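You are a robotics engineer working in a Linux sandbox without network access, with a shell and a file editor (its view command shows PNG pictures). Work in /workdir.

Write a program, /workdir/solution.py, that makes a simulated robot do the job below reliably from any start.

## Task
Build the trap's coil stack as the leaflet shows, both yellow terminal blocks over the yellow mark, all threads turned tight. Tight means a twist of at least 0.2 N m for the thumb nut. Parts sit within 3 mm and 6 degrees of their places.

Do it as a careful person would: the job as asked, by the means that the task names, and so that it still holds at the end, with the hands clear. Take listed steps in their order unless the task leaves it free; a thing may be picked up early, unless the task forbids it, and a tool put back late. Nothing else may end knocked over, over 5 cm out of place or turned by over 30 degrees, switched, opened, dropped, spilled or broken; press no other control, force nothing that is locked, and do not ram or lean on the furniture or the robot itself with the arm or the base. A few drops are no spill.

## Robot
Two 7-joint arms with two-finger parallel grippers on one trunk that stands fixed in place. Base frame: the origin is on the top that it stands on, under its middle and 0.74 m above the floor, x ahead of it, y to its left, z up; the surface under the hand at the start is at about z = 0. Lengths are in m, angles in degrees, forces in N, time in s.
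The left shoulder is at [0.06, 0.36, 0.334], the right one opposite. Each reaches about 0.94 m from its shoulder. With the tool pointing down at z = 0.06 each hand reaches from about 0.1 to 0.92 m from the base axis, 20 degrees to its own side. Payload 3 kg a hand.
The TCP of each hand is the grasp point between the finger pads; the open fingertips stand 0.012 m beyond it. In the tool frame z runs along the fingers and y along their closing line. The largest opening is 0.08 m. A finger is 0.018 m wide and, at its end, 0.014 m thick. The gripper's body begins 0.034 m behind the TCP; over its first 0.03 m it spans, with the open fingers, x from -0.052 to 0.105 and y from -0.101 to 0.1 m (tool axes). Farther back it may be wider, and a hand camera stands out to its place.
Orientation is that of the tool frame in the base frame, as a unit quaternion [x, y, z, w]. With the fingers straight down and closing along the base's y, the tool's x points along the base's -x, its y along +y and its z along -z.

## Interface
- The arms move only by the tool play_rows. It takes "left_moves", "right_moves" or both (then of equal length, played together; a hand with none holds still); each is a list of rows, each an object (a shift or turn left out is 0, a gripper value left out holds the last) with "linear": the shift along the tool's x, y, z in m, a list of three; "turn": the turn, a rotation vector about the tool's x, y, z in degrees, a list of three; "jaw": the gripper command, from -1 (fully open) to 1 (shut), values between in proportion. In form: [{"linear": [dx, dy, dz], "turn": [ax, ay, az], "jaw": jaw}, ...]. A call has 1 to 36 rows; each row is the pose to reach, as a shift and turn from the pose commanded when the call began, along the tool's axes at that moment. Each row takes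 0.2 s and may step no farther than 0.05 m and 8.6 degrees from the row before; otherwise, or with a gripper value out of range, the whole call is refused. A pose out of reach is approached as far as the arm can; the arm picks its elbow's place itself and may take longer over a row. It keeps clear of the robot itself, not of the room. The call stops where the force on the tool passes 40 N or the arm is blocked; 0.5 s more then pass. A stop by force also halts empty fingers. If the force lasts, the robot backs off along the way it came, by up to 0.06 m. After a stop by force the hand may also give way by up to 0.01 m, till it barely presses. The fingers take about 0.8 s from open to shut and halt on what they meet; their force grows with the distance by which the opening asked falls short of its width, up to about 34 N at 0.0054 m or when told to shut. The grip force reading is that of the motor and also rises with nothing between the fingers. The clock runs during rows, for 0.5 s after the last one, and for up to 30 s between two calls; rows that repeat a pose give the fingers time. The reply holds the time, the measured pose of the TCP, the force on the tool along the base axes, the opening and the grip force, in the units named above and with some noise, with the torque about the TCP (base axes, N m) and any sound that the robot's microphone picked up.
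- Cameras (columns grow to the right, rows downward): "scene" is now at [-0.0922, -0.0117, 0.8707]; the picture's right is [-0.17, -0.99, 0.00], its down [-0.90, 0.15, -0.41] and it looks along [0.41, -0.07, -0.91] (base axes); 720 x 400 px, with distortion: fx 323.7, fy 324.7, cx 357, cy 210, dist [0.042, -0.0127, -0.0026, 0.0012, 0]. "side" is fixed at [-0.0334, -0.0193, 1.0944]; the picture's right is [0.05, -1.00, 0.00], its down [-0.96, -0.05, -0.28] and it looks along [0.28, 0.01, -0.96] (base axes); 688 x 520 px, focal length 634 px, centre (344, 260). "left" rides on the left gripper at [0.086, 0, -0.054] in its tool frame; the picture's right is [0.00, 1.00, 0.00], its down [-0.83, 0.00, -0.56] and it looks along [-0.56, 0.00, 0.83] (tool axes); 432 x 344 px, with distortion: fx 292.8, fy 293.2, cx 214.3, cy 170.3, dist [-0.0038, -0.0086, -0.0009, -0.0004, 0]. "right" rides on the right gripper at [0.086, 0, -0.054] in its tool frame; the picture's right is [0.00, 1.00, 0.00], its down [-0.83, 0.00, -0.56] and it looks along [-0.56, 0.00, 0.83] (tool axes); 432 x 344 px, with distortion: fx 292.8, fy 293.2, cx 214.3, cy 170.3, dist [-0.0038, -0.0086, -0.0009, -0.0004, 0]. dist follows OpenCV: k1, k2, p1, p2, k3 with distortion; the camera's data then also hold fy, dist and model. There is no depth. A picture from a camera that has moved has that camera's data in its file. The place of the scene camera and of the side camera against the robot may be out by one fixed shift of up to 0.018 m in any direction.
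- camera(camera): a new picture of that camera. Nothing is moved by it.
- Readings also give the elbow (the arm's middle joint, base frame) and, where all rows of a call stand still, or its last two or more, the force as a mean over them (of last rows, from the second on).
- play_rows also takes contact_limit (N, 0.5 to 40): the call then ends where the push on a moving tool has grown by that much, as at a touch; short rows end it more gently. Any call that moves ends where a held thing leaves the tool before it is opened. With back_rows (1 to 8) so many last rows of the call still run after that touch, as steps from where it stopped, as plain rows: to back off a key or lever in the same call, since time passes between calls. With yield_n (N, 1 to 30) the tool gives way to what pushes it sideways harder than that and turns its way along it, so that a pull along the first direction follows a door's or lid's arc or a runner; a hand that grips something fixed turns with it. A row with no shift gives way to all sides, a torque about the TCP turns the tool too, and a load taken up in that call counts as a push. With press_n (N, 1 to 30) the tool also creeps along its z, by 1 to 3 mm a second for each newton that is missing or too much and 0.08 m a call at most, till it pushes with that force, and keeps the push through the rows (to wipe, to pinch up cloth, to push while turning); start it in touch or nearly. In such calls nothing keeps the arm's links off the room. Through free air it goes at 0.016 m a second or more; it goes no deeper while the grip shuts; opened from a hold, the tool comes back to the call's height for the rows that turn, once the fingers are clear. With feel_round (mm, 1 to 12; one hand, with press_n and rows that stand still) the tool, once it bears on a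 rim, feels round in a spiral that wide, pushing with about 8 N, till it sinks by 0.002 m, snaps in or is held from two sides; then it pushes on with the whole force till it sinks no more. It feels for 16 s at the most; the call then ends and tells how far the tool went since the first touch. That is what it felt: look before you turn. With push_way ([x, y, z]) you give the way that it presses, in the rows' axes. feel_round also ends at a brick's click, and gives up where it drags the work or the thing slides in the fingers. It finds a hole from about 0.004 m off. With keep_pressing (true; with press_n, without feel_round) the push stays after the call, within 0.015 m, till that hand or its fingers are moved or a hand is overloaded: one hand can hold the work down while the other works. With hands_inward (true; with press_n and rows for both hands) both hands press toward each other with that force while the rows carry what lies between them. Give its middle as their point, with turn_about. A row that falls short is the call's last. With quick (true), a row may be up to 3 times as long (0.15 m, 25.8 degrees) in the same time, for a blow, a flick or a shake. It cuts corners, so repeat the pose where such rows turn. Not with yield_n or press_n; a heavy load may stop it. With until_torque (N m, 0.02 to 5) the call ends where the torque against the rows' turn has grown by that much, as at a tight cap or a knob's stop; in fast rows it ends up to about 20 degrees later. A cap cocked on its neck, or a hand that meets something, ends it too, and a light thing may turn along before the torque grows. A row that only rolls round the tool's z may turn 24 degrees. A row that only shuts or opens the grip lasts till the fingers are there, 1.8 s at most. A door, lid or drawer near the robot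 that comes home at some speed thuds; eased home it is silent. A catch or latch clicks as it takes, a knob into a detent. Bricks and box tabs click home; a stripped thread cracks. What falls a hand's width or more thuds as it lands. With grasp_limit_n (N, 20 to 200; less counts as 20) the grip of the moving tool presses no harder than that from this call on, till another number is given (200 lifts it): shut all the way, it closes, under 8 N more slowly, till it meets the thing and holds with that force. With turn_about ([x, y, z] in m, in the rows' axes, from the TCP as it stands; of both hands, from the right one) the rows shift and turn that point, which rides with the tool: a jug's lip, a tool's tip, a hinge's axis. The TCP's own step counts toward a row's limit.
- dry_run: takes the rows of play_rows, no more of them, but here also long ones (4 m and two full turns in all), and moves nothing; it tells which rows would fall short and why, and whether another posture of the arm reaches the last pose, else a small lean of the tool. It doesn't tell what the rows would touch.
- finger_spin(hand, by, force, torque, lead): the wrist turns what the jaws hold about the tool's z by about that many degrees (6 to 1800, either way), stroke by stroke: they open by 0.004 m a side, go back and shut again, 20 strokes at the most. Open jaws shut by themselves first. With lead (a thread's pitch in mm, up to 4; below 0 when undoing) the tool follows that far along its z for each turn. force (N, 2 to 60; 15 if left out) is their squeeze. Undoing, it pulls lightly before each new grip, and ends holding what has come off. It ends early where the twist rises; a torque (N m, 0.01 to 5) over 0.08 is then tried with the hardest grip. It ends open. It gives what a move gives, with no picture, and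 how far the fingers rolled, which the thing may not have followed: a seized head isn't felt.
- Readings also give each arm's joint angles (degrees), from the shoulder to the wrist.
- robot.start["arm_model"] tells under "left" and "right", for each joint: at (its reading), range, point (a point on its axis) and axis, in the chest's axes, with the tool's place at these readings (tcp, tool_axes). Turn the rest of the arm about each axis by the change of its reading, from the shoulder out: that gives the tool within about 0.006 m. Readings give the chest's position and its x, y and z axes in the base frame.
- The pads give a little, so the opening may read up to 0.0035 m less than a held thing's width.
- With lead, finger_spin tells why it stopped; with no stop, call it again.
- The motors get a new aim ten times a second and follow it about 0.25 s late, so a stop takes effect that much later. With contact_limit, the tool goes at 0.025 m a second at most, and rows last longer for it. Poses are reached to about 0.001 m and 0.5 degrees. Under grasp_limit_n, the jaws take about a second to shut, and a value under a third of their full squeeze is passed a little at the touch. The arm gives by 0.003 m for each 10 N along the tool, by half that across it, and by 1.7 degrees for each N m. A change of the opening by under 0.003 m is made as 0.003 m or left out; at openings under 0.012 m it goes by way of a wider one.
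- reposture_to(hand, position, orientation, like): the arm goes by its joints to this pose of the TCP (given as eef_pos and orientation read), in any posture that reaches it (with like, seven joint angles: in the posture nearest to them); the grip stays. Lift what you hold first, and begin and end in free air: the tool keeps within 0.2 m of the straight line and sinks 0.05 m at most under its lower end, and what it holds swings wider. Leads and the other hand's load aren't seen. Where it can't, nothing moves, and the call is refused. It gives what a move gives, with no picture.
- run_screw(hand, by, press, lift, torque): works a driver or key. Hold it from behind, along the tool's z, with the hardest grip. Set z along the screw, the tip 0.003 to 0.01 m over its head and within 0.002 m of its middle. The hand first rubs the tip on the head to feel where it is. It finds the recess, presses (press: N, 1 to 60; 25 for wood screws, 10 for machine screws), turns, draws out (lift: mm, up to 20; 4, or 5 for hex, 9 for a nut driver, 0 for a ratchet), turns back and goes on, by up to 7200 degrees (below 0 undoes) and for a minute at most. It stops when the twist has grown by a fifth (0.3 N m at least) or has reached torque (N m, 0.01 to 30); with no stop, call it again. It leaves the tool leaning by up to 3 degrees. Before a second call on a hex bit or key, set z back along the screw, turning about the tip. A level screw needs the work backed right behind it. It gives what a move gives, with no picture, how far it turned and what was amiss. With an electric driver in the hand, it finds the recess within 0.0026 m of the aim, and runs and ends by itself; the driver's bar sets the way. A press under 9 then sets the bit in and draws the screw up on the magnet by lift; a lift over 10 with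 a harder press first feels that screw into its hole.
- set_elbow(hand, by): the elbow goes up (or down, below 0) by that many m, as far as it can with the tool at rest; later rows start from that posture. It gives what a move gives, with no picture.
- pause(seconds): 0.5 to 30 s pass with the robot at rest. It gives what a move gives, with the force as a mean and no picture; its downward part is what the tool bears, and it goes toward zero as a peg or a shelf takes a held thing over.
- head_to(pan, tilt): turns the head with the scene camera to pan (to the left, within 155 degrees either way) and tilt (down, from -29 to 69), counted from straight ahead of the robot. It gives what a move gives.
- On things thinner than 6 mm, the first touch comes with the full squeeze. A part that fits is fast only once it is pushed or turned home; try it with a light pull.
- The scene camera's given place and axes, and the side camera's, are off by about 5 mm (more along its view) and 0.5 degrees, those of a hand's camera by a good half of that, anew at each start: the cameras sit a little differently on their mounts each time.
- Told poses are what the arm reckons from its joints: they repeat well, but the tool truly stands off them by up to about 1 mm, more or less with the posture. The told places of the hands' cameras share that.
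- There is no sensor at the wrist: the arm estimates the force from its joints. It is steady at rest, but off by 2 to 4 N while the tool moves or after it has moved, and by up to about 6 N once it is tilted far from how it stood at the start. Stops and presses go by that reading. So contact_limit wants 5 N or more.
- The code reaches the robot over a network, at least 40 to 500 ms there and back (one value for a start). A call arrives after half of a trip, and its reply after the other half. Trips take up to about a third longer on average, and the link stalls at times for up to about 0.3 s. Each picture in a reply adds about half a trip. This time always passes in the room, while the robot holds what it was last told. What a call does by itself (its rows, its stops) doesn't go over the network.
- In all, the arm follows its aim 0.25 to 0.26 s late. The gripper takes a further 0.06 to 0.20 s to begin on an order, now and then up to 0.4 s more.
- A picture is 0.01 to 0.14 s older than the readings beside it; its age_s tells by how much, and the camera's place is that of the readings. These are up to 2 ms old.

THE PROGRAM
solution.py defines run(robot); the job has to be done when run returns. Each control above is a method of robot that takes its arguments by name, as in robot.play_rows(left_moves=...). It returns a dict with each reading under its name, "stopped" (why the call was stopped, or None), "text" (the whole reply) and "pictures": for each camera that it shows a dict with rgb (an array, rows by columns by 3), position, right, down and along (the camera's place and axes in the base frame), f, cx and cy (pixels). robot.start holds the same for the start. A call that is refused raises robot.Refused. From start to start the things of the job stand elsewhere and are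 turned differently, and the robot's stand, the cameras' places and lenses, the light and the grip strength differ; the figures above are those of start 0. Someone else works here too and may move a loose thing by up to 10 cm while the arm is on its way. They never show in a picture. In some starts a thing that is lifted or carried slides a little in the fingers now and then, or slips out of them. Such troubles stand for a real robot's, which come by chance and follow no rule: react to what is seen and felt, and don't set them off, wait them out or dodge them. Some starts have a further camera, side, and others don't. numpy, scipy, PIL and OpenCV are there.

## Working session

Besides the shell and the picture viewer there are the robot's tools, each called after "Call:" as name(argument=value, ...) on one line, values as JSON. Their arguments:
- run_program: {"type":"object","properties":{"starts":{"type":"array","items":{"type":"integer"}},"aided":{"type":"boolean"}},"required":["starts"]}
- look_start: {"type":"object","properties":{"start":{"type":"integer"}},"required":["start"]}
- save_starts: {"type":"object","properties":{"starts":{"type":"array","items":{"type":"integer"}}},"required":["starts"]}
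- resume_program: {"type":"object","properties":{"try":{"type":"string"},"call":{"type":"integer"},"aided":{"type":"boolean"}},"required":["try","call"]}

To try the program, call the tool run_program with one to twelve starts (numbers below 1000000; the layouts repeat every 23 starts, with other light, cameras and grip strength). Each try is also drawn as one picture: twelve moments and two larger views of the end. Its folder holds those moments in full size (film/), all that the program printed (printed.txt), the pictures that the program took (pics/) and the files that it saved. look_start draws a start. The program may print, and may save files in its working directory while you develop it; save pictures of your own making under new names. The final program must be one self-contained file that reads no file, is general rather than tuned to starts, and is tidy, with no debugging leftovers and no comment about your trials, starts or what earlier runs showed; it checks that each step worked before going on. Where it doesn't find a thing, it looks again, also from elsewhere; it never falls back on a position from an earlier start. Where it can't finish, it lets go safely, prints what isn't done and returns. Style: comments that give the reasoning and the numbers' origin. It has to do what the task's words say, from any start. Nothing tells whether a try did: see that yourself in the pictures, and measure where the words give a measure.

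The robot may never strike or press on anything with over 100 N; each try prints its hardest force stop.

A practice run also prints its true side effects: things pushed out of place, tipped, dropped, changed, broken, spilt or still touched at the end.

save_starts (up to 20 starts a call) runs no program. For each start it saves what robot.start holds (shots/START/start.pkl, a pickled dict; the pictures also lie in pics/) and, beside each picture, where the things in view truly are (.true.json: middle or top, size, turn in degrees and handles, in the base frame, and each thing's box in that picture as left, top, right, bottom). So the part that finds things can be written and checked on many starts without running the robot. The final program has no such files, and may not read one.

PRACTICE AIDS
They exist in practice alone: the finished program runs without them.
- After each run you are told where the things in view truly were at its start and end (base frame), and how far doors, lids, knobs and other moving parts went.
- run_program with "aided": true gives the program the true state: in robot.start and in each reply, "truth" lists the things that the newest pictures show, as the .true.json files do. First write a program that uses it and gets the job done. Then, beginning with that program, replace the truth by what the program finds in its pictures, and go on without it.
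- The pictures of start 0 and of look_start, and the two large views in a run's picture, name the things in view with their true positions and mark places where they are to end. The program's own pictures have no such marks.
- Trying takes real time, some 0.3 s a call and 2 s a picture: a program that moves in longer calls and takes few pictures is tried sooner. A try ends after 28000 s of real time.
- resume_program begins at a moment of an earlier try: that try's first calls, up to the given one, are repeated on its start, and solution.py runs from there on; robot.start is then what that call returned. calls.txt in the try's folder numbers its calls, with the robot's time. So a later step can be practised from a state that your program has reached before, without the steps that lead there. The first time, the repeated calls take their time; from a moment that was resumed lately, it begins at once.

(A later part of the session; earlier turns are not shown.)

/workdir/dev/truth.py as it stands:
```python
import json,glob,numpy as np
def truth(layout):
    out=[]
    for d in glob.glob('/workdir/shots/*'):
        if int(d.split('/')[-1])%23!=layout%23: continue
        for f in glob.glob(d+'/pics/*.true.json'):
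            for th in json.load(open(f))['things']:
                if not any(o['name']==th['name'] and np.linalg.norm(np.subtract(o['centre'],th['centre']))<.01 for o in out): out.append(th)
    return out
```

```bash
cd /workdir && cat src/20_vision.py
```

```text
# ---------------------------------------------------------------- seeing

def sample(image, pixels):
    """The image's values at these pixel places (any leading shape)."""
    flat = pixels.astype(np.float32).reshape(len(pixels), -1, 2)
    values = cv2.remap(image, flat, None, cv2.INTER_LINEAR, borderMode=cv2.BORDER_REPLICATE)
    return values.reshape(pixels.shape[:-1] + image.shape[2:])


def blur(image, sigma):
    return cv2.GaussianBlur(image, (0, 0), sigma)


def edge_field(image, faint):
    """Each pixel's edge as a vector of twice its direction, near 1 long wherever it is not faint.

    So an edge counts the same whatever its contrast and whichever side is the brighter."""
    dx, dy = (cv2.Sobel(image, cv2.CV_32F, *order, scale=1 / 8) for order in ((1, 0), (0, 1)))
    field = np.dstack([(dx * dx - dy * dy).sum(2), 2 * (dx * dy).sum(2)])
    return field / ((dx * dx + dy * dy).sum(2) + faint ** 2)[..., None]


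class View:
    """A picture and its camera. mount is the error in the camera's told place, once known."""

    def __init__(self, picture, mount=np.eye(4)):
        self.image = blur(picture["rgb"].astype(np.float32), 0.6)
        self.size = np.array(self.image.shape[1::-1])
        self.focal = np.array([picture["f"], picture.get("fy", picture["f"])])
        self.centre = np.array([picture["cx"], picture["cy"]])
        self.lens = np.array(picture.get("dist", np.zeros(5)), float)
        axes = np.stack([picture[name] for name in ("right", "down", "along")], 1)
        self.told = frame(Rotation.from_matrix(axes).as_matrix(), picture["position"])
        self.pose = self.told @ mount
        self.open = np.zeros(self.image.shape[:2], np.float32)  # 1 where nothing known is in the way
        self.open[3:-3, 3:-3] = 1
        self.logs = np.log(self.image + 4)
        self.colour = self.logs @ np.array([[1, 0, 0], [-1, -1, 1], [0, 1, 0]], np.float32)

    def pixels(self, points):
        """Where points given in the camera's own frame show (OpenCV's lens model)."""
        x, y = np.moveaxis(np.clip(points[..., :2] / np.maximum(points[..., 2:], 1e-3), -2, 2), -1, 0)
        k1, k2, p1, p2, k3 = self.lens
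        r2 = np.minimum(x * x + y * y, 3)
        k = 1 + r2 * (k1 + r2 * (k2 + r2 * k3))
        return np.stack([x * k + 2 * p1 * x * y + p2 * (r2 + 2 * x * x),
                         y * k + 2 * p2 * x * y + p1 * (r2 + 2 * y * y)], -1) * self.focal + self.centre

    def project(self, points):
        return self.pixels(apply(inv(self.pose), points))

    def on_plane(self, pixels, height):
        """Where these pixels meet a level plane."""
        matrix = np.array([[self.focal[0], 0, self.centre[0]], [0, self.focal[1], self.centre[1]], [0, 0, 1]])
        rays = cv2.undistortPoints(np.array(pixels, float).reshape(-1, 1, 2), matrix, self.lens)[:, 0]
        rays = np.c_[rays, np.ones(len(rays))] @ self.pose[:3, :3].T
        return self.pose[:3, 3] + rays * (height - self.pose[2, 3]) / np.minimum(rays[:, 2:], -1e-3)

    def shows(self, points):
        return sample(self.open, self.project(points)) > 0.99

    def patch(self, corners):
        """The pixels behind which the convex thing with these corners lies."""
        hull = cv2.convexHull(self.project(corners).round().astype(np.int32))
        return cv2.fillConvexPoly(np.zeros(self.open.shape, np.uint8), hull, 1) > 0

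    def cover(self, corners):
        self.open[cv2.dilate(self.patch(corners).astype(np.uint8), np.ones((5, 5))) > 0] = 0

    def keep_to(self, wanted):
        """Leaves out the pixels that look at places on the table which are not wanted."""
        coarse = np.dstack(np.meshgrid(*(np.arange(2, length, 4) for length in self.size)))
        keep = wanted(self.on_plane(coarse, 0.01)).reshape(coarse.shape[:2]).astype(np.float32)
        self.open *= cv2.resize(keep, tuple(self.size), interpolation=cv2.INTER_NEAREST)

    def mat(self):
        """1 on the mat: the greenest of what shows, by some 0.25 in log colour, under any lamp."""
        red, blue, _ = np.moveaxis(blur(self.colour, 1.0), 2, 0)
        purple = np.where(np.abs(blue) < 0.55, red + 0.25 * blue, 1)
        return (purple < np.percentile(purple[self.open > 0], 5) + 0.15).astype(np.float32)

    def tints(self):
        """Each pixel's colour less that of the mat round it, which takes out the light's colour."""
        weight = cv2.erode(self.mat * self.open, np.ones((5, 5)))[..., None]
        small = cv2.resize(np.dstack([self.colour * weight, weight]), None, fx=1 / 8, fy=1 / 8,
                           interpolation=cv2.INTER_AREA)
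        small = blur(small, 2) + 0.02 * blur(small, 8) + 1e-4 * small.mean((0, 1))
        return self.colour - cv2.resize(small[..., :3] / (small[..., 3:] + 1e-12), tuple(self.size))

    def strange(self):
        """From 0 on the mat to 1 on other things. Brightness counts least, because of shadows."""
        return np.clip(np.linalg.norm(self.tints * np.float32([16, 7, 2.5]), axis=2) - 1, 0, 1)

    def edges_near(self, pose, solids, window):
        """For points on a shape's edges, the picture's strongest edge within a window (pixels).

        Gives the points, where their edges are, the normals there, and which have an edge at all.
        The pose is that of the shape in the camera's frame."""
        eye = inv(pose)[:3, 3]
        points, ways = outline(solids, eye, 7 * np.linalg.norm(eye) / self.focal[0])
        at = self.pixels(apply(pose, points))
        along = self.pixels(apply(pose, points + ways * 1e-4)) - at
        length = np.linalg.norm(along, axis=1)
        usable = (sample(self.open, at) > 0.99) & (length > 0.3 * np.median(length))  # not seen end-on
        if not usable.any():
            return points[usable], at[usable], at[usable], usable[usable]
        points, at, along = points[usable], at[usable], (along / (length[:, None] + 1e-12))[usable]
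        normal = along[:, ::-1] * [1, -1]
        steps = np.arange(-window - 1, window + 1.01, 0.25)
        lines = at[:, None] + steps[:, None] * normal[:, None]
        profile = sum(sample(self.image, lines + k * along[:, None]) for k in (-1, 0, 1)) / 3
        slope, steps = np.linalg.norm(profile[:, 4:] - profile[:, :-4], axis=2), steps[2:-2]
        peak = (slope[:, 1:-1] >= slope[:, 2:]) & (slope[:, 1:-1] >= slope[:, :-2])
        merit = peak * slope[:, 1:-1] * np.exp(-(steps[1:-1] / window) ** 2)
        rows, best = np.arange(len(points)), merit.argmax(1) + 1
        before, top, after = (slope[rows, best + k] for k in (-1, 0, 1))
        place = steps[best] + 0.125 * (before - after) / np.minimum(before - 2 * top + after, -1e-6)
        clear = peak.any(1) & (top > 1.5 + 0.03 * profile.mean((1, 2)))  # above the picture's grain
        return points, at + place[:, None] * normal, normal, clear


def fit(views, solids, placing, spread, window):
    """Finds the numbers for which a shape's edges lie best on the edges in the pictures.

    placing(numbers, view) is the shape's pose in that camera's frame; the numbers are expected
    to be 0, give or take spread. Gives them, and the share of edge points that then have an edge
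    within a pixel."""
    spread = np.array(spread, float)
    numbers = np.zeros(len(spread))
    for width in np.geomspace(max(window, 2), 1.5, 6):
        matches = [view.edges_near(placing(numbers, view), solids, width) for view in views]
        clear = np.concatenate([match[3] for match in matches])
        if clear.sum() < 8:
            return numbers, 0.0

        def misses(trial):
            return np.concatenate([((view.pixels(apply(placing(trial, view), points)) - at) * normal).sum(1)
                                   for view, (points, at, normal, _) in zip(views, matches)])[clear]

        miss = misses(numbers)
        slopes = np.stack([(misses(numbers + step) - miss) / 0.01 for step in np.diag(spread) * 0.01], 1)
        change = np.zeros(len(spread))
        for _ in range(5):  # least squares with Cauchy weights, so that stray edges count little
            weight = 1 / (1 + ((miss + slopes @ change) / (width / 3)) ** 2) / (width / 2) ** 2
            change = -np.linalg.solve(slopes.T * weight @ slopes + np.eye(len(spread)),
                                      slopes.T * weight @ miss + numbers / spread)
        numbers = numbers + change * spread
    return numbers, (np.abs(misses(numbers)) < 1).sum() / len(clear)


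def spreads(x, y, z, about_x, about_y, about_z):
    """Spreads for fit, from mm and degrees."""
    return np.r_[np.array([x, y, z]) * MM, np.radians([about_x, about_y, about_z])] + 1e-6


def refine(view, solids, pose, spread, leeway, axes=None):
    """The pose near the given one that suits the picture, and the share of its edges that were found.

    Edges are sought up to leeway (m) away. The spreads count in the frame axes, or in the pose's own."""
    axes = pose if axes is None else axes
    before, after = inv(view.pose) @ axes, inv(axes) @ pose
    window = leeway * view.focal[0] / np.linalg.norm((before @ after)[:3, 3])
    numbers, share = fit([view], solids, lambda six, _: before @ nudge(six) @ after, spread, window)
    return axes @ nudge(numbers) @ after, share


def search(view, kind, alike, half, height):
    """Level poses at which an outline (half sizes; one for a circle) of the kind's colour shows.

    The picture is redrawn from above on the outline's plane, and there the outline is tried at
    every place and turn: edges along it, the kind's colour inside it and not round it."""
    cell = float(max(max(half) / 22, (view.pose[2, 3] - height) / view.focal[0], 0.8 * MM))
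    border = view.on_plane(np.array(list(itertools.product((0, 0.5, 1), repeat=2))) * view.size, height)[:, :2]
    reach = 1.8 * view.pose[2, 3]  # up to 60 degrees aslant
    low, high = np.clip([border.min(0), border.max(0)], view.pose[:2, 3] - reach, view.pose[:2, 3] + reach)
    margin = int(1.15 * np.linalg.norm(half) / cell) + 6
    xs, ys = (np.arange(a - margin * cell, b + margin * cell, cell) for a, b in zip(low, high))
    pixels = view.project(np.dstack([*np.meshgrid(xs, ys), np.full((len(ys), len(xs)), height)]))
    shown = sample(view.open, pixels)
    tinted = sample(alike, pixels) * shown
    # Only where there is some of the colour is the costly part done.
    some = cv2.blur(tinted, (int(1.6 * min(half) / cell),) * 2) > 0.15
    _, _, boxes, _ = cv2.connectedComponentsWithStats(cv2.dilate(some.astype(np.uint8), np.ones((5, 5))))
    grid = np.dstack(np.meshgrid(*[np.arange(-margin, margin + 1) * cell] * 2))
    yaws = np.arange(0, 180, math.degrees(2.5 * cell / max(half))) if len(half) == 2 else [0]
    stencils = [stencil(grid @ spin("z", math.radians(yaw))[:2, :2], half, cell, yaw) for yaw in yaws]
    found = []
    for left, top, width, depth, _ in boxes[1:]:
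        left, top = max(left - margin, 0), max(top - margin, 0)
        area = np.s_[top:top + depth + 2 * margin, left:left + width + 2 * margin]
        if min(shown[area].shape) <= 2 * margin:
            continue
        layers = np.dstack([edge_field(sample(view.logs, pixels[area]), 0.03) * shown[area][..., None], tinted[area]])
        scores = np.array([cv2.matchTemplate(layers, each, cv2.TM_CCORR) for each in stencils])
        best = scores.max(0)
        peaks = (best == cv2.dilate(best, np.ones((9, 9)))) & (best > 0.5)
        for row, column in np.argwhere(peaks):
            pose = level(xs[left + margin + column], ys[top + margin + row], 0, yaws[scores[:, row, column].argmax()])
            found.append((best[row, column], pose))
    return [pose for _, pose in sorted(found, key=lambda each: -each[0])[:kind.count + 2]]


def stencil(grid, half, cell, yaw):
    """Weights for edge_field and likeness that score about 2 on a perfect outline."""
    if len(half) == 1:
        outside, facing = np.linalg.norm(grid, axis=2) - half[0], np.arctan2(grid[..., 1], grid[..., 0])
    else:
        beyond = np.abs(grid) - half
        outside, facing = beyond.max(2), beyond.argmax(2) * np.pi / 2 + math.radians(yaw)
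    rim = np.exp(-(outside / (1.2 * cell)) ** 2)
    inside = (outside < 0) & (outside > -0.5 * min(half))
    around = (outside > 2 * cell) & (outside < 6 * cell)
    return np.dstack([np.cos(2 * facing) * rim / rim.sum(), np.sin(2 * facing) * rim / rim.sum(),
                      inside / inside.sum() - 0.7 * around / around.sum()]).astype(np.float32)


def likeness(view, kind):
    """From 0 to 1, how well each pixel's colour suits the kind.

    Small parts are of metal or glass and mirror what is round them. So from close by, where
    their shape tells enough, any colour but the mat's counts for something."""
    suits = np.exp(-(((view.tints - kind.tint) / kind.spread) ** 2).sum(2) / 4)
    least = 0.45 if kind.small and view.pose[2, 3] < 0.22 else 0
    return ((least + (1 - least) * suits) * view.strange).astype(np.float32)


def resemblance(view, kind, pose, alike):
    """From 0 to 1: the part's colour shows on it, mat shows round it, and enough of it is in view."""
    eye = apply(inv(pose), view.pose[:3, 3])
    rim = view.project(apply(pose, outline(kind.solids, eye, 0.004)[0]))
    margin = 3 + 0.1 * np.ptp(rim, axis=0).max()
    pixels = np.dstack(np.meshgrid(*np.linspace(rim.min(0) - margin, rim.max(0) + margin, 48).T))
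    behind = apply(inv(pose), view.on_plane(pixels, -0.01))
    hit = np.array([solid.hides(behind, eye).reshape(48, 48) for solid in kind.solids])
    shown, body = sample(view.open, pixels) > 0.99, hit.any(0)
    wide, narrow = (cv2.dilate(body.astype(np.uint8), np.ones((size, size))) for size in (9, 3))
    own, around = hit[0] & ~hit[1:].any(0) & shown, (wide > narrow) & shown
    if own.sum() < 10 or around.sum() < 10 or shown[body].mean() < 0.65:
        return 0.0
    return sample(alike, pixels)[own].mean() * (1 - sample(view.strange, pixels)[around].mean())


def candidates(view, kind):
    """Where a part of this kind may lie on the table, each with a merit from 0 to 1."""
    alike = likeness(view, kind)
    for rest, half, height in kind.rests:
        for footing in search(view, kind, alike, half, height):
            if kind.yellow:  # the outline leaves two turns; the yellow patch tells them apart
                turns = [footing, footing @ turn("z", 180)]
                patch = (np.array(kind.yellow) + np.outer(range(-8, 9, 2), (1, 0, 0))) * MM
                spots = np.array([apply(each, patch) for each in turns])
                yellowness = np.median(-sample(view.tints, view.project(spots))[..., 1], 1)
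                yellowness[view.shows(spots).mean(1) < 0.7] = 0.25  # out of sight: between yes and no
                if abs(yellowness[0] - yellowness[1]) < 0.15:
                    continue
                footing = turns[yellowness.argmax()]
            spread = spreads(4, 4, 0, 0, 0, 5 * (len(half) - 1))
            pose, share = refine(view, kind.solids, footing @ rest, spread, 3 * MM, footing)
            thing = Thing(kind, pose)
            # From aslant a standing sleeve looks much like a lying one, and it is the likelier.
            yield share * resemblance(view, kind, pose, alike) * (0.75 if thing.lying() else 1), thing


def sightings(view, kinds):
    """The parts that the picture shows. Where candidates overlap, plates win, and then merit."""
    found, taken = [], np.zeros(view.open.shape, bool)
    ranked = sorted((each for kind in kinds for each in candidates(view, kind) if each[0] > 0.22),
                    key=lambda each: (each[1].kind.small, -each[0]))
    for merit, thing in ranked:
        patch = view.patch(apply(thing.pose, thing.kind.solids[0].corners()))
        if taken[patch].mean() < 0.25:
            thing.merit = merit
            found.append(thing)
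            taken |= patch
    return found


def find_leaflet(view):
    """The level pose of the leaflet's lower edge, or None.

    Every place and turn before the robot is tried: the board's outline has to lie on edges,
    with mat in front of it and none on it."""
    field, mat = blur(edge_field(view.logs, 0.04), 2.5), blur(view.mat, 2)
    points, ways = outline(LEAFLET, np.array([0, 0.16, 1]), 0.035)
    points, ahead = apply(LEAFLET_LEAN, points), apply(LEAFLET_LEAN, points + ways * 0.01)
    across = np.linspace(-0.2, 0.2, 9)
    before = np.c_[across, np.full(9, -0.02), np.zeros(9)]
    board = apply(LEAFLET_LEAN, np.array([(x, y, 0) for x in across for y in (0.02, 0.1)]))
    places = np.array(list(itertools.product(np.arange(0.2, 0.75, 0.01), np.arange(-0.45, 0.45, 0.012), [0])))
    best = (-1, None)
    for yaw in range(-155, -24, 2):
        def seen(where, some):
            return view.project(where[:, None] + apply(turn("z", yaw), some))

        likely = places[sample(mat, seen(places, before)).mean(1) - sample(mat, seen(places, board)).mean(1) > 0.6]
        if len(likely):
            at = seen(likely, points)
            dx, dy = np.moveaxis(seen(likely, ahead) - at, 2, 0)
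            facing = 2 * np.arctan2(dx, -dy)
            score = (sample(field, at) * np.dstack([np.cos(facing), np.sin(facing)])).sum(2).mean(1)
            best = max(best, (score.max(), level(*likely[score.argmax()], yaw)), key=lambda each: each[0])
    if best[1] is None:
        return None
    pose, share = refine(view, LEAFLET, best[1] @ LEAFLET_LEAN, spreads(15, 15, 5, 1.5, 0.5, 3), 0.02, best[1])
    edge = pose @ inv(LEAFLET_LEAN)
    return level(*edge[:2, 3], 0, heading(edge)) if share > 0.45 else None
```

```bash
cd /workdir && cat src/30_kin.py src/40_arm.py
```

```text
# ---------------------------------------------------------------- the arms' shape and reach

# Link lengths and joint ranges as the robot's arm model gives them, with all joints at zero.
# The left arm is the mirror image of the right one.
UPPER_ARM = np.array([0.0825, 0, 0.316])
FOREARM = np.array([-0.0825, 0, 0.384])
WRIST = np.array([-0.088, 0, 0.207])
LOWEST = np.array([-164, -99, -164, 6, -164, -33, -209])
HIGHEST = np.array([164, 99, 164, 174, 164, 130, 119])  # joint 6 cut short: hand off the forearm

# Balls that cover the right arm: link, x, y, z, radius (mm). Links 0 to 2 are counted from the
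# shoulder, 3 from the elbow, 4 and 5 from the wrist, and 6, the gripper and its camera, from the TCP.
BALLS = np.array(
    [(0, 0, y, z, 62) for y, z in ((-68, 0), (68, 0), (-30, -75), (30, -75))]
    + [(1, 0, y, 80, 60) for y in (-30, 30)]
    + [(2, 0, 0, 160, 60), (2, 35, 0, 240, 66), (3, 0, -52, 0, 60), (3, 0, 52, 0, 60),
       (3, -50, 0, 60, 66), (3, -82, 0, 130, 58), (3, -82, 0, 190, 56),
       (4, 0, 45, -140, 50), (4, 0, 75, -75, 42), (4, 0, 75, 0, 55), (4, 0, 0, 0, 55),
       (5, -45, 0, 0, 55), (5, -88, 0, -5, 50), (5, -88, 0, 40, 48),
       (6, 0, 0, -120, 45), (6, 0, -58, -125, 32), (6, 0, 58, -125, 32),
       (6, 0, -91, -45, 12), (6, 0, 91, -45, 12), (6, -30, 0, -58, 22),
       (6, 86, 0, -54, 20), (6, 52, 0, -68, 16), (6, 72, 0, -85, 18)]
    + [(6, 0, y, -64, 30) for y in (-75, -45, -15, 15, 45, 75)], float) * [1, MM, MM, MM, MM]


def finger_balls(opening):
    """Balls round both fingers, which are 14 mm thick at the end and thicker toward the root."""
    return np.array([(6, 0, side * (opening / 2 + out), z, radius) for side in (-1, 1)
                     for out, z, radius in ((0.007, 0.002, 0.011), (0.009, -0.013, 0.012),
                                            (0.013, -0.026, 0.014))])


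def load_balls(held):
    """Balls round a part whose pose is given in the tool's frame."""
    steps = [np.linspace(0.012 - a, a - 0.012, 4) if a > 0.015 else [0] for a in held.kind.half[:2]]
    middles = apply(held.middle(), np.array(list(itertools.product(*steps, [0]))))
    return np.c_[np.full(len(middles), 6), middles, np.full(len(middles), 0.016)]


class Linkage:
    """Where an arm's links are for given joint angles (degrees), and the other way round."""

    def __init__(self, side):
        self.side = side  # 1 for the left arm, -1 for the right
        self.shoulder = np.array([0.06, 0.36 * side, 0.334])
        self.sense = np.array([-side, 1, -side, 1, -side, 1, -side])

    def links(self, joints):
        """Axes and origins of the seven links, for one posture or an array of them."""
        angles = np.radians(joints) * self.sense
        axes = list(itertools.accumulate((spin("zy"[i % 2], angles[..., i]) for i in range(7)), np.matmul))
        elbow = self.shoulder + axes[2] @ UPPER_ARM
        wrist = elbow + axes[3] @ FOREARM
        shoulder = np.broadcast_to(self.shoulder, elbow.shape)
        return axes, [shoulder] * 3 + [elbow, wrist, wrist, wrist + axes[5] @ WRIST]

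    def tool(self, joints):
        axes, origins = self.links(joints)
        return frame(axes[6], origins[6])

    def balls(self, joints, balls):
        """The balls' middles in the base frame: postures by balls by 3."""
        axes, origins = (np.stack(part, 1)[:, balls[:, 0].astype(int)] for part in self.links(joints))
        local = balls[:, 1:4].copy()
        local[balls[:, 0] < 6, 1] *= -self.side
        return origins + np.einsum("knij,nj->kni", axes, local)

    def postures(self, pose):
        """All postures that give this tool pose, with joint 7 stepped through its range.

        Joint 7 fixes the wrist's place, that fixes the elbow's bend, and the line from the
        shoulder to the wrist, seen from both sides of the wrist, then fixes joints 5 and 6."""
        q7 = np.radians(np.arange(LOWEST[6], HIGHEST[6], 1.5)) * self.sense[6]
        hand = pose[:3, :3] @ spin("z", -q7)
        span = pose[:3, 3] - hand @ WRIST - self.shoulder
        upper, fore = np.linalg.norm(UPPER_ARM), np.linalg.norm(FOREARM)
        found = []
        with np.errstate(invalid="ignore", divide="ignore"):
            q4 = (np.arccos(((span ** 2).sum(1) - upper ** 2 - fore ** 2) / (2 * upper * fore))
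                  + math.atan2(UPPER_ARM[0], UPPER_ARM[2]) - math.atan2(FOREARM[0], FOREARM[2]))
            from_arm = spin("y", -q4) @ UPPER_ARM + FOREARM
            from_hand = np.einsum("nji,nj->ni", hand, span)
            for flip in (1, -1):
                q6 = (np.arctan2(-from_hand[:, 0], from_hand[:, 2])
                      + flip * np.arccos(from_arm[:, 2] / np.hypot(from_hand[:, 0], from_hand[:, 2])))
                between = np.einsum("nij,nj->ni", spin("y", q6), from_hand)
                q5 = np.arctan2(0, from_arm[:, 0]) - np.arctan2(between[:, 1], between[:, 0])
                m = hand @ spin("y", -q6) @ spin("z", -q5) @ spin("y", -q4)
                for k in (1, -1):
                    found.append(np.c_[np.arctan2(k * m[:, 1, 2], k * m[:, 0, 2]), k * np.arccos(m[:, 2, 2]),
                                       np.arctan2(k * m[:, 2, 1], -k * m[:, 2, 0]), q4, q5, q6, q7])
            joints = (np.degrees(np.vstack(found)) * self.sense - LOWEST) % 360 + LOWEST
            return joints[(joints <= HIGHEST).all(1)]

    def follow(self, joints, pose):
        """The postures along a straight move, which the arm makes with the least joint motion."""
        start = self.tool(joints)
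        way = offset(start, pose)
        steps = 1 + int(max(np.linalg.norm(way[:3]) / 0.012, np.linalg.norm(way[3:]) / 0.1))
        path = [joints]
        for k in [*range(1, steps + 1), steps]:
            axes, origins = self.links(path[-1])
            pivots = np.array([axes[i][:, (2, 1)[i % 2]] for i in range(7)]) * self.sense[:, None]
            jacobian = np.vstack([np.cross(pivots, origins[6] - np.array(origins)).T, pivots.T])
            error = offset(frame(axes[6], origins[6]), start @ nudge(way * k / steps))
            error = np.r_[axes[6] @ error[:3], axes[6] @ error[3:]]
            path.append(path[-1] + np.degrees(np.linalg.pinv(jacobian) @ error))


def room_to_limits(joints):
    return np.minimum(joints - LOWEST, HIGHEST - joints).min(-1)


def awkwardness(joints):
    """A cost for postures near a joint's limit or twisted far from elbow-up."""
    near = np.exp(-np.minimum(joints - LOWEST, HIGHEST - joints) / 6).sum(-1)
    return 3 * near + ((joints[..., [0, 2, 4]] / [200, 130, 160]) ** 2).sum(-1)


def block(pose, half, radius=0.0):
    """An obstacle: a box with these half sizes, grown by radius in its own x and y."""
    return inv(pose), half, radius


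def blocks_of(thing):
    """A block for each piece of a part that is worth one."""
    return [block(thing.pose @ shift(*solid.middle), solid.half * [1 - solid.round, 1 - solid.round, 1],
                  solid.half[0] * solid.round) for solid in thing.kind.solids if solid.half[2] > 2 * MM]


def distances(points, blocks):
    """From each point to the nearest block."""
    poses, halves, radii = (np.array(part, np.float32) for part in zip(*blocks))
    local = points.reshape(-1, 3).astype(np.float32) @ poses[:, :3, :3].reshape(-1, 3).T
    beyond = np.maximum(np.abs(local + poses[:, :3, 3].ravel()) - halves.ravel(), 0) ** 2
    across = np.maximum(np.sqrt(beyond[:, 0::3] + beyond[:, 1::3]) - radii, 0)
    return np.sqrt((across ** 2 + beyond[:, 2::3]).min(1)).reshape(points.shape[:-1])


def pedestal(side):
    """An arm's fixed column and the foot that trails behind it, as the cameras show them."""
    return [block(shift(0.06, 0.36 * side, 0.15), (0, 0, 0.15), 0.064),
            block(shift(0.0, 0.36 * side, 0.04), (0.06, 0.005, 0.045), 0.07),
            block(shift(-0.03, 0.36 * side, 0.01), (0.045, 0.075, 0.012), 0.02)]


# The head's post: a round foot, a plate on it, the bar, and the head.
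POST = [block(shift(0, 0, 0.045), (0, 0, 0.045), 0.05),
        block(shift(-0.016, 0, 0.1), (0.09, 0.025, 0.012)),
        block(shift(0, 0, 0.5), (0, 0, 0.4), 0.022),
        block(shift(-0.04, 0, 0.88), (0, 0, 0.08), 0.11)]


SHY = 15 * MM  # the robot seldom agrees to go nearer to itself than this


class Space:
    """Tells where one arm may be, with what it holds, and finds ways there.

    other: blocks for the other arm. barred: tool poses that the robot would not go to."""

    def __init__(self, linkage, blocks, other, opening, held=None, barred=()):
        self.linkage, self.barred = linkage, barred
        self.blocks, self.own, self.other = blocks + POST, pedestal(linkage.side), other + pedestal(-linkage.side)
        self.hand = np.vstack([BALLS, finger_balls(opening)])
        self.laden = np.vstack([self.hand, load_balls(held)]) if held else self.hand

    def room(self, joints, at_work=False):
        """For each posture, the least room to the things round it, and that to the robot itself.

        In case something has been overlooked, the links stay 60 mm over the table and the hand
        30 mm. At work the fingers may come down to it, and their load is meant to touch."""
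        balls = self.hand if at_work else self.laden
        link, radius = balls[:, 0], balls[:, 4]
        middles = self.linkage.balls(joints, balls)

        def to(blocks, first_link):
            return (distances(middles[:, link >= first_link], blocks) - radius[link >= first_link]).min(1)

        height = middles[..., 2] - radius - np.where(link < 6, 0.06, 0 if at_work else 0.03)
        outer, inner = link >= 4, link <= 2
        pairs = np.linalg.norm(middles[:, outer, None] - middles[:, None, inner], axis=3)
        pairs -= radius[outer, None] + radius[inner]
        return (np.minimum(to(self.blocks, 1), height[:, :len(BALLS) if at_work else None].min(1)),
                np.min([pairs.min((1, 2)), to(self.own, 3), to(self.other, 2)], 0))

    def allows(self, path):
        """Whether a straight move through these postures stays in range and touches nothing."""
        return (room_to_limits(path).min() > 1.5 and np.abs(np.diff(path, axis=0)).max() < 12
                and np.min(self.room(path, True)) > 0.5 * MM)

    def reach(self, start, end, near):
        """The cheapest posture at start from which a straight move gets to end: (cost, joints)."""
        options = self.linkage.postures(end)
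        options = options[room_to_limits(options) > 3]
        if not len(options) or any(size_of(offset(start, pose)) < 0.02 for pose in self.barred):
            return None
        things, itself = self.room(options, True)
        cost = (awkwardness(options) + np.abs(options - near).max(1) / 300
                + 3 * np.exp(-things / 0.012) + 3 * np.exp((SHY - itself) / 0.012))
        cost[(things < 3 * MM) | (itself < SHY / 2)] = np.inf
        for _ in range(6):
            if cost.min() == np.inf:
                break
            best = options[cost.argmin()]
            path = self.linkage.follow(best, start)
            if self.allows(path) and room_to_limits(path).min() > 3 and np.min(self.room(path[-1:])) > 0.008:
                return cost.min() + awkwardness(path[-1]) / 2, path[-1]
            cost[np.abs(options - best).max(1) < 15] = np.inf
        return None

    def route(self, start, goal, rng, direct=True):
        """Postures from start to goal, with a free straight line in joint space between each two."""
        def clearance(path):
            things, itself = self.room(path)
            return np.minimum(things, itself - SHY)

        ends = np.array([start, goal])
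        at_ends = clearance(ends) - 0.001
        steepest = max(60, *(slant(self.linkage.tool(q) @ DOWN) + 10 for q in (start, goal)))

        def roomy(path):  # 15 mm off everything, or less close to an end that has less
            need = (at_ends + np.abs(path[:, None] - ends).max(2) * 0.0005).min(1)
            return (clearance(path) >= np.minimum(need, 0.015)).all()

        def free(a, b):
            path = np.linspace(a, b, 2 + int(np.abs(a - b).max() / 1.5))
            if self.linkage.links(path)[0][6][:, 2, 2].max() > -math.cos(math.radians(steepest)):
                return False
            return roomy(path[::5]) and roomy(path)

        def shorten(path):
            if len(path) <= 2:
                return path
            last = next(k for k in range(len(path) - 1, 0, -1) if k == 1 or free(path[0], path[k]))
            return path[:1] + shorten(path[last:])

        if direct:  # straight there, or else over things
            over = [self.linkage.follow(q, raised(self.linkage.tool(q), 0.08))[-1] for q in ends]
            for between in ([], over[:1], over[1:], over):
                path = [start, *between, goal]
                if all(room_to_limits(q) > 2 for q in between) and all(map(free, path, path[1:])):
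                    return path
        # Two trees grow from the ends, toward postures strewn ever wider round the direct line.
        trees = [[[start]], [[goal]]]
        for k in range(2500):
            aim = start + (goal - start) * rng.random() + rng.normal(0, 12 + min(k / 8, 45), 7)
            aim = np.clip(aim, LOWEST + 3, HIGHEST - 3)
            tree, other = trees[k % 2], trees[1 - k % 2]
            branch = min(tree, key=lambda b: np.abs(b[-1] - aim).sum())
            aim = branch[-1] + (aim - branch[-1]) * min(1, rng.uniform(10, 60) / np.abs(aim - branch[-1]).max())
            if not (roomy(aim[None]) and free(branch[-1], aim)):
                continue
            tree.append(branch + [aim])
            facing = min(other, key=lambda b: np.abs(b[-1] - aim).sum())
            if free(aim, facing[-1]):
                path = tree[-1] + facing[::-1]
                path = path if k % 2 == 0 else path[::-1]
                return shorten(path) if direct else path
        return None



# ---------------------------------------------------------------- moving one arm

PARKED = np.array([0, -35, 0, 105, 0, 110, -45.0])  # high on its own side, out of the head's view


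class Arm:
    """One arm with its gripper and camera. readings is shared by both and kept up to date."""

    def __init__(self, robot, readings, name):
        self.robot, self.readings, self.name = robot, readings, name
        self.linkage = Linkage(1 if name == "left" else -1)
        self.aim = self.pose()  # the commanded pose, from which rows count
        self.opening = 0.08
        self.held = None  # a Thing, with its pose in the tool's frame
        self.lost_at = None  # the tool's pose when a part slipped out
        self.mount = np.eye(4)
        self.barred = []  # tool poses that the robot refused or fell short of
        self.base = None  # the base's pose as this arm's joints and camera have it
        self.camera = inv(self.aim) @ View(robot.start["pictures"][name]).pose

    def call(self, control, **arguments):
        reply = getattr(self.robot, control)(**arguments)
        self.readings.update(reply)
        return reply

    def read(self, what):
        return self.readings[f"{self.name}_{what}"]

    def pose(self):
        return frame(Rotation.from_quat(self.read("orientation")).as_matrix(), self.read("eef_pos"))

    def joints(self):
        return np.array(self.read("joint angles"))

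    def grips(self, kind):
        """Whether the jaws stand at this kind's width. Pads give, and round parts sink into their grooves."""
        return abs(self.read("finger_gap") - kind.width) < 2.5 * MM and self.read("finger_force") > 8

    def arrive(self, goal, stopped, slack):
        """Notes where a move ended. A row that falls short is not told, so the pose is checked too."""
        error = offset(goal, self.pose())
        astray = np.linalg.norm(error[:3]) > slack or np.linalg.norm(error[3:]) > math.radians(3)
        self.aim = self.pose() if stopped or astray else goal
        if self.held and ("left the tool" in (stopped or "") or self.read("finger_gap") < self.held.kind.width - 5 * MM):
            name, self.held, self.lost_at = self.held.kind.name, None, self.pose()
            raise Trouble(f"the {name} slipped out of the fingers")
        if astray and not stopped:
            raise Trouble(f"the {self.name} arm fell short of its aim")

    def slide(self, goal, step=0.025, **options):
        """A straight move. Gives why it was stopped early, if it was."""
        way = offset(self.aim, goal)
        count = max(1, min(36, math.ceil(max(np.linalg.norm(way[:3]) / step, np.linalg.norm(way[3:]) / 0.1))))
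        rows = [{"linear": (way[:3] * k / count).tolist(), "turn": np.degrees(way[3:] * k / count).tolist()}
                for k in range(1, count + 1)]
        stopped = self.call("play_rows", **{f"{self.name}_moves": rows}, **options)["stopped"]
        self.arrive(goal, stopped, 4 * MM)
        return stopped

    def feel(self, goal, newtons=7):
        """A slow straight move that ends at a touch. Under 6 N the force's own error would stop it."""
        return self.slide(goal, 0.005, contact_limit=newtons)

    def feel_for_hole(self):
        """Spirals on what the part bears on until it sinks. Gives whether it sank."""
        start = self.pose()
        rows = [{"linear": [0, 0, 0]}] * 3
        self.call("play_rows", **{f"{self.name}_moves": rows}, press_n=8, feel_round=4, push_way=(-start[2, :3]).tolist())
        self.arrive(self.pose(), None, 4 * MM)
        return start[2, 3] - self.aim[2, 3] > 2 * MM

    def set_jaws(self, opening, **options):
        self.call("play_rows", **{f"{self.name}_moves": [{"jaw": 1 - opening / 0.04}]}, **options)
        self.opening = max(opening, self.read("finger_gap"))

    def swing(self, joints):
        """A move that is straight in the joints, cut up to keep reposture_to's bounds. False if refused."""
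        start = self.joints()
        track = self.linkage.links(np.linspace(start, joints, 21))[1][6]
        if (np.linalg.norm(track - np.linspace(track[0], track[-1], 21), axis=1).max() > 0.15
                or track[:, 2].min() < track[[0, -1], 2].min() - 0.035):
            return self.swing((start + joints) / 2) and self.swing(joints)
        goal = self.linkage.tool(joints)
        try:
            stopped = self.call("reposture_to", hand=self.name, position=goal[:3, 3].tolist(), like=joints.tolist(),
                                orientation=Rotation.from_matrix(goal[:3, :3]).as_quat().tolist())["stopped"]
        except self.robot.Refused:
            return False
        self.arrive(goal, stopped, 4 * MM)
        if stopped:
            raise Trouble(f"the {self.name} arm was stopped on its way: {stopped}")
        return True

    def view(self):
        """A picture from the hand's camera, without the fingers."""
        view = View(self.call("camera", camera=self.name)["pictures"][self.name], self.mount)
        inner = self.read("finger_gap") / 2
        for side in (-1, 1):
            view.cover(apply(self.pose(), np.array(
                [(x, side * (inner + y), z) for x in (-0.0105, 0.0105)
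                 for y, z in ((0, 0.012), (0.014, 0.012), (0, -0.034), (0.028, -0.034))])))
        return view

    def blocks(self, joints):
        """This arm in a posture, as an obstacle for the other."""
        balls = BALLS[[0, 1, 2, 3, 6, 8, 9, 12, 15, 18, 21, 26, 29, 34]]
        middles = self.linkage.balls(joints[None], balls)[0]
        return [block(shift(*middle), (0, 0, radius), radius) for middle, radius in zip(middles, balls[:, 4] + 0.04 * (balls[:, 0] > 0))]
```

```bash
cd /workdir && cat src/50_bench.py; cat dev/wrap.py dev/lib.py dev/ed.py build.sh
```

```text
# ---------------------------------------------------------------- knowing what is where

class Bench:
    """What is known of the table, and the moves that serve to find it out."""

    def __init__(self, robot):
        readings = dict(robot.start)
        self.arms = [Arm(robot, readings, name) for name in ("left", "right")]
        self.active = None  # one arm works at a time
        self.base = self.leaflet = None
        self.head_error = np.zeros(3)  # the shift that sets the head's camera right
        self.loose, self.built = [], []
        self.last_seen = None  # where to begin looking for a part that has gone missing
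        self.rng = np.random.default_rng(0)

    def fixtures(self):
        """Blocks for the leaflet, the wall behind it, the base and what is built on it."""
        if self.base is None:  # until they have been seen: anything ahead may be as high as the leaflet
            return [block(shift(0.9, 0, 0), (0.65, 1.0, 0.255))]
        board = LEAFLET[0]
        # The rods count as thin: the gripper is narrower where it passes them than its balls are.
        return ([block(self.leaflet @ LEAFLET_LEAN @ shift(*board.middle), board.half + 0.008),
                 block(self.leaflet @ shift(0, 0.17, 0), (0.215, 0.03, 0.265)),
                 block(self.leaflet @ shift(0, 0.72, 0), (2.0, 0.5, 2.0)),
                 block(self.base, (0.09, 0.075, BASE_TOP * MM))]
                + [block(self.base @ shift(x * MM, y * MM), (0, 0, ROD_TOP * MM), 1 * MM) for x, y in RODS]
                + [each for part in self.built for each in blocks_of(Thing(part.kind, self.base @ part.pose))])

    def screens(self):
        return [solid.screen(part.pose) for part in self.built for solid in part.kind.solids]

    def space(self, arm, opening=None, held=None, without=None):
        other = next(each for each in self.arms if each is not arm)
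        blocks = self.fixtures() + [each for thing in self.loose if thing is not without for each in blocks_of(thing)[:2]]
        posture = PARKED if other is self.active else other.joints()
        return Space(arm.linkage, blocks, other.blocks(posture), opening or arm.opening, held, arm.barred)

    def travel(self, arm, joints):
        """Takes an arm to a posture, by another way if the robot refuses the first."""
        if self.active not in (None, arm):
            self.travel(self.active, PARKED)
        self.active = arm
        for attempt in range(3):
            path = self.space(arm, held=arm.held).route(arm.joints(), joints, self.rng, direct=attempt == 0)
            if path is None:
                break
            if all(arm.swing(posture) for posture in path[1:]):
                return
        arm.barred.append(arm.linkage.tool(joints))
        raise Trouble(f"no way was found for the {arm.name} arm")

    def park(self):
        for arm in self.arms:
            if np.abs(arm.joints() - PARKED).max() > 5:
                self.travel(arm, PARKED)
                self.active = None

    def viewpoints(self, arm, spot, distance):
        """Postures that give the arm's camera a clear view of a spot: (cost, joints, heading), best first."""
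        space = self.space(arm)
        sight = arm.camera[:3, :3] @ [0, -0.12, 1]  # above the picture's middle, clear of the fingers
        found = []
        for tilt, yaw in itertools.product((0, 25), range(0, 360, 30)):
            pose = turn("z", yaw) @ DOWN @ turn("y", tilt)
            eye = spot - pose[:3, :3] @ sight * distance
            pose[:3, 3] = eye - pose[:3, :3] @ arm.camera[:3, 3]
            line = np.linspace(spot, eye, 12)[4:]
            if distances(line, POST + pedestal(1) + pedestal(-1) + self.fixtures()[:1]).min() > 0.025:
                option = space.reach(pose, pose, arm.joints())
                if option:
                    found.append((option[0] + tilt / 100 + 0.5 * (arm is not self.active), option[1], yaw))
        return sorted(found, key=lambda each: each[0])

    def on_mat(self, places):
        """The mat is 1.4 m wide, and ends about under the leaflet's back."""
        return (np.abs(apply(inv(self.leaflet), places)[:, :2] - [0, -0.25]) < [0.7, 0.43]).all(1)

    def note(self, view, kinds):
        """Brings the list of loose parts up to date from a picture. Gives those that it shows."""
        view.cover(apply(self.leaflet @ LEAFLET_LEAN, LEAFLET[0].corners()))
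        for solid in BASE.solids + self.screens():
            view.cover(apply(self.base, solid.corners()))
        view.keep_to(self.on_mat)
        seen = sightings(view, kinds) if view.open.any() else []
        for kind in kinds:
            new = [thing for thing in seen if thing.kind is kind]
            old = [thing for thing in self.loose if thing.kind is kind
                   and all(apart(thing.middle(), each.middle()) > 0.035 for each in new)]
            old.sort(key=lambda thing: view.shows(thing.middle()[None, :3, 3])[0])  # missed here: doubtful
            left = kind.count - sum(part.kind is kind for part in self.built)
            self.loose = [thing for thing in self.loose if thing.kind is not kind] + (new + old)[:left + 1]
        return seen

    def wanted(self):
        return [kind for kind in KINDS if sum(part.kind is kind for part in self.built) < kind.count]

    def head_view(self):
        view = View(self.arms[0].call("camera", camera="scene")["pictures"]["scene"])
        view.pose[:3, 3] += self.head_error
        return view

    def survey(self):
        """Finds the leaflet, the base and the parts, and sets the cameras right against the base."""
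        self.park()
        for pan in (None, 0, 25, -25):
            if pan is not None:
                self.arms[0].call("head_to", pan=pan, tilt=64)
            view = self.head_view()
            leaflet, bases = find_leaflet(view), sightings(view, [BASE])
            if leaflet is not None and bases:
                break
        else:
            raise Trouble("the base and the leaflet were not found")
        self.leaflet, self.base = leaflet, bases[0].pose
        for arm in self.arms:
            self.calibrate(arm)
        self.head_error = self.base[:3, 3] - bases[0].pose[:3, 3]
        self.leaflet = shift(*self.head_error) @ leaflet
        view.pose[:3, 3] += self.head_error
        self.note(view, KINDS)

    def calibrate(self, arm):
        """Finds how a hand's camera truly sits, from views of the bare base from three sides.

        An error in the camera's place turns with the hand, while the base stays put."""
        views, poses, headings = [], [], []
        for distance in (0.32, 0.25, 0.28, 0.3, 0.34, 0.27):
            options = self.viewpoints(arm, self.base[:3, 3] + [0, 0, 0.03], distance)
            if not options:
                continue
            _, joints, yaw = min(options, key=lambda each: each[0] + sum(
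                3 * math.exp(-(wrap(each[2] - other) / 70) ** 2) for other in headings))
            self.travel(arm, joints)
            view = arm.view()
            headings.append(yaw)
            found = [thing.pose for thing in sightings(view, [BASE]) if apart(thing.pose, self.base) < 0.12]
            if not found:
                continue
            views, poses = views + [view], poses + found[:1]
            if len(views) < 3:
                continue
            guess = level(*np.mean(poses, 0)[:2, 3], 0, heading(np.mean(poses, 0)))
            numbers, share = fit(views, BASE.solids, lambda n, each: inv(each.told @ nudge(n[:6])) @ guess @ nudge(n[6:]),
                                 np.r_[spreads(2.5, 2.5, 5, 0.4, 0.4, 0.4), spreads(5, 5, 0, 0, 0, 1)], 8)
            if share > 0.55:
                arm.mount, arm.base = nudge(numbers[:6]), guess @ nudge(numbers[6:])
                self.base = arm.base
                return
        raise Trouble(f"the {arm.name} hand's camera did not make out the base")

    def look_at(self, spot, distance, choice=0):
        """The arm that sees a spot best and its picture, or None. choice picks another side to look from."""
        for _ in range(3):
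            options = [(*option, arm) for arm in self.arms for option in self.viewpoints(arm, spot, distance)]
            if not options:
                break
            best = min(options, key=lambda each: each[0])
            _, joints, _, arm = min(options, key=lambda each: each[0] + abs(wrap(each[2] - best[2] - 110 * choice)) / 60)
            try:
                self.travel(arm, joints)
                return arm, arm.view()
            except Trouble as trouble:
                print(f"Looking from elsewhere: {trouble}.")
        return None

    def look_for_parts(self, spot, distance=0.3, choice=0):
        look = self.look_at(np.array([*spot[:2], 0]), distance, choice)
        if look:
            self.note(look[1], self.wanted())

    def search_for(self, kind, near):
        """Looks until a part of this kind is seen: near its last place, by the head, then all over."""
        def known():
            return any(thing.kind is kind for thing in self.loose)

        spots = [apply(self.leaflet, np.array([x, y, 0])) for x in np.linspace(-0.56, 0.56, 5) for y in (0, -0.22, -0.44)]
        for choice in range(3):
            if near is not None and not known():
                self.look_for_parts(near, 0.3, choice)
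            if not known():
                self.park()
                self.note(self.head_view(), self.wanted())
            todo = list(spots)
            while todo and not known():
                here = (self.active or self.arms[0]).pose()[:3, 3]
                self.look_for_parts(todo.pop(np.linalg.norm(todo - here, axis=1).argmin()), 0.36, choice)
            if known():
                return
        raise Trouble(f"no {kind.name} was found")


# ================================================================ development wrapper
import pickle as _pk, time as _tm, traceback as _tb
np.set_printoptions(precision=2, suppress=True, linewidth=200)
_LOG = open("log.txt", "w"); _S = dict(job=None, n=0, t0=_tm.time(), t=0.0)
def log(*a): print(f"[{_S['t']:6.1f}|{_tm.time()-_S['t0']:6.0f}]", *a, file=_LOG, flush=True)
def six(a, b): return (offset(a, b) * [1e3, 1e3, 1e3, 57.3, 57.3, 57.3]).round(2)
def state(job):
    return dict(base=job.base, leaflet=job.leaflet, head_error=job.head_error, active=job.active and job.active.name,
                loose=[(t.kind.name, t.pose, t.merit) for t in job.loose], built=[(t.kind.name, t.pose) for t in job.built],
                arms={a.name: dict(mount=a.mount, base=a.base, aim=a.aim, opening=a.opening, held=a.held and (a.held.kind.name, a.held.pose)) for a in job.arms})
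def _short(s): return s.replace('the force on the tool changed by as much as was asked', 'TOUCH').split('; the commanded')[0].replace('stopped in ', '').replace(' (left hand)', '').replace(' (right hand)', '')[:140]
class Proxy:
    def __init__(s, r): s._r = r; s.start = r.start; s.Refused = r.Refused
    def __getattr__(s, name):
        def call(**kw):
            try: r = getattr(s._r, name)(**kw)
            except s.Refused as e: log("REFUSED", name, e); raise
            _S['t'] = r.get('time_s', _S['t']); _S['n'] += 1
            if name == 'camera':
                pic = _S['pic'] = r['pictures'][kw['camera']]
                _pk.dump(dict(pic=pic, reply={**{k: v for k, v in _S['job'].arms[0].readings.items() if k != 'pictures'}, **{k: v for k, v in r.items() if k != 'pictures'}}, state=state(_S['job'])), open(f"v{_S['n']:03d}.pkl", 'wb'))
                log(f"#{_S['n']} camera", kw['camera'])
            else:
                h = kw.get('hand') or ('left' if 'left_moves' in kw else 'right')
                opts = {k: v for k, v in kw.items() if k not in ('hand', 'position', 'orientation', 'like', 'left_moves', 'right_moves')}
                dq = f"dq={np.abs(np.array(r[h+'_joint angles'])-kw['like']).max():.1f} q={np.round(kw['like'])}" if 'like' in kw else ''
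                log(f"#{_S['n']} {name[:6]} {h[0]} {opts or ''} p={np.round(np.array(r[h+'_eef_pos'])*1e3,1)} F={r[h+'_contact_force']} gap={r[h+'_finger_gap']*1e3:.1f}/{r[h+'_finger_force']} {dq} {r.get('fingers rolled','')} {_short(r['stopped'] or '')}", *[l for l in r['text'].split('\n') if 'sound' in l or 'heard' in l or 'felt' in l])
            return r
        return call
def _spy(owner, name, show):
    f = getattr(owner, name)
    def g(*a, **k):
        t = _tm.time(); r = f(*a, **k); s = show(r, *a, **k)
        if s is not None: log(f"  {name} ({_tm.time()-t:.1f}s)", s)
        return r
    setattr(owner, name, g)
_refine = refine
def refine(view, solids, pose, spread, leeway, axes=None):
    import sys; r = _refine(view, solids, pose, spread, leeway, axes); who = sys._getframe(1).f_code.co_name
    if who not in ('candidates','check_grip'):
        ax = pose if axes is None else axes
        log(f"  refine {who}", six(ax, r[0] @ inv(pose) @ ax), f"share {r[1]:.2f}")
    return r
_spy(Bench, 'note', lambda r, *a: '; '.join(f"{t.kind.name.split()[0 if 'coil' in t.kind.name or 'clamp' in t.kind.name else -1]}{'(L)' if t.lying() else ''} {t.middle()[0,3]*1e3:.1f},{t.middle()[1,3]*1e3:.1f},{heading(t.footing()):.0f} m{t.merit:.2f}" for t in r))
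_spy(Bench, 'calibrate', lambda r, s, arm: f"{arm.name} mount {six(np.eye(4), arm.mount)} base {arm.base[:2,3]*1e3} {heading(arm.base):.2f}")
_spy(Job, 'choose_pick', lambda r, *a, **k: r and f"{r.arm.name} {r.thing.kind.name} at {r.thing.pose[:2,3]*1e3} tilt {r.tilt} cost {r.cost:.2f}")
import sys as _sys
_spy(Job, 'choose_entry', lambda r, *a: None if _sys._getframe(2).f_code.co_name == 'choose_pick' else r and f"cost {r.cost:.2f} turn {heading(r.place):.0f} drop {r.drop}" or 'NONE')
_spy(Space, 'route', lambda r, *a, **k: 'NONE' if r is None else f"{len(r)} postures" if len(r) > 2 else None)
_cg = Job.check_grip
def _cg2(self, arm, view):
    old = arm.held.pose.copy(); _cg(self, arm, view); t = arm.pose()
    sh = _refine(View(_S['pic'], arm.mount), arm.held.kind.solids, t @ arm.held.pose, spreads(0,0,0,0,0,0), 0.001, t)[1]
    log("  grip", arm.held.kind.name, six(np.eye(4), arm.held.pose @ inv(old)), f"share~{sh:.2f}")
Job.check_grip = _cg2
_print = print
def print(*a, **k):
    _print(*a, **k)
    if 'file' not in k: log("PRINT", *a)
_init = Bench.__init__
def _init2(self, robot): _init(self, robot); _S['job'] = self
Bench.__init__ = _init2
_run = run
def run(robot):
    try: _run(Proxy(robot))
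    except Exception: print(_tb.format_exc())
    print(f"end t={_S['t']:.0f} real={_tm.time()-_S['t0']:.0f}")
import glob,pickle,sys,time,json,os
sys.path.insert(0,'/workdir/dev')
for f in sorted(glob.glob('/workdir/src/*.py')): exec(compile(open(f).read(),f,'exec'))
from mont import mont
from truth import truth
np.set_printoptions(precision=3,suppress=True,linewidth=170)
def load(f,mount=np.eye(4)):
    d=pickle.load(open(f,'rb')); v=View(d['pic'],mount); r=d['reply']; v.reply=r; v.name=f
    h=min(('left','right'),key=lambda h:np.linalg.norm(r[h+'_eef_pos']-v.told[:3,3])); v.hand=h
    v.tool=frame(Rotation.from_quat(r[h+'_orientation']).as_matrix(),r[h+'_eef_pos']); v.gap=r[h+'_finger_gap']
    for s in (1,-1):
        v.cover(apply(v.tool,np.array([(x,s*(v.gap/2+y),z) for x in(-.0105,.0105) for y,z in((0,.012),(.014,.012),(0,-.034),(.028,-.034))])))
    return v
def draw(v,items,s=2,gain=1.3):
    im=np.clip(cv2.resize(v.image[:,:,::-1],None,fx=s,fy=s,interpolation=cv2.INTER_CUBIC)*gain,0,255)
    im=(im*(.6+.4*cv2.resize(v.open,None,fx=s,fy=s))[...,None]).astype(np.uint8)
    for solids,pose,*txt in items:
        M=inv(v.pose)@pose; P,at,n,ok=v.edges_near(M,solids,1.5); uv=v.pixels(apply(M,P)); ok=ok&(np.linalg.norm(uv-at,axis=1)<1)
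        for u,o in zip(uv,ok): cv2.circle(im,tuple(((u*s+(s-1)/2)*8).astype(int)),8,(0,255,0) if o else (0,0,255),-1,cv2.LINE_AA,3)
        if txt: cv2.putText(im,txt[0],tuple((v.project(pose[:3,3])*s).astype(int)),0,.45,(0,255,255),1)
    return im
KN={k.name:k for k in KINDS}
def loadv(run,n):
    d=pickle.load(open(f'/workdir/runs/{run}/v{n:03d}.pkl','rb')); r=d['reply']; st=d['state']; v0=View(d['pic'])
    h=min(('left','right'),key=lambda h:np.linalg.norm(r[h+'_eef_pos']-v0.told[:3,3]))
    if v0.size[0]!=432: v0.pose[:3,3]+=st['head_error']; v0.st=st; return v0
    v=load(f'/workdir/runs/{run}/v{n:03d}.pkl',st['arms'][h]['mount']); v.st=st; v.arm=st['arms'][h]; return v
def revive(v):
    "A Job in the state that a logged picture was taken in"
    class R:
        class Refused(Exception): pass
        start=None
    r=R(); lay=pickle.load(open('/workdir/shots/0/start.pkl','rb')); r.start=lay
    j=Job(r); st=v.st; j.arms[0].readings.update(getattr(v,'reply',{}))
    j.base,j.leaflet,j.head_error=st['base'],st['leaflet'],st['head_error']
    j.built=[Thing(KN[k],p) for k,p in st['built']]; j.loose=[]
    for k,p,m in st['loose']:
        t=Thing(KN[k],p); t.merit=m; j.loose.append(t)
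    for a in j.arms:
        s=st['arms'][a.name]; a.mount,a.base,a.aim,a.opening=s['mount'],s['base'],s['aim'],s['opening']
        a.held=s['held'] and Thing(KN[s['held'][0]],s['held'][1])
        if st['active']==a.name: j.active=a
    return j
def sub(f,a,b,n=1):
    s=open(f).read(); assert s.count(a)>=1,(f,a); open(f,'w').write(s.replace(a,b) if n==0 else s.replace(a,b,n))
def between(f,a,b,new):
    s=open(f).read(); i=s.index(a); j=s.index(b,i) if b else len(s); open(f,'w').write(s[:i]+new+s[j:])
H,P,V,K,A,B,J=['/workdir/src/'+n+'.py' for n in('00_head','10_parts','20_vision','30_kin','40_arm','50_bench','60_job')]; W='/workdir/dev/wrap.py'
#!/bin/sh
# ./build.sh [extra dev files]  |  ./build.sh final
cd /workdir
if [ "$1" = final ]; then cat src/*.py > solution.py; else cat src/*.py dev/wrap.py "$@" > solution.py; fi
python -m py_compile solution.py && rm -rf __pycache__; wc -l solution.py
```

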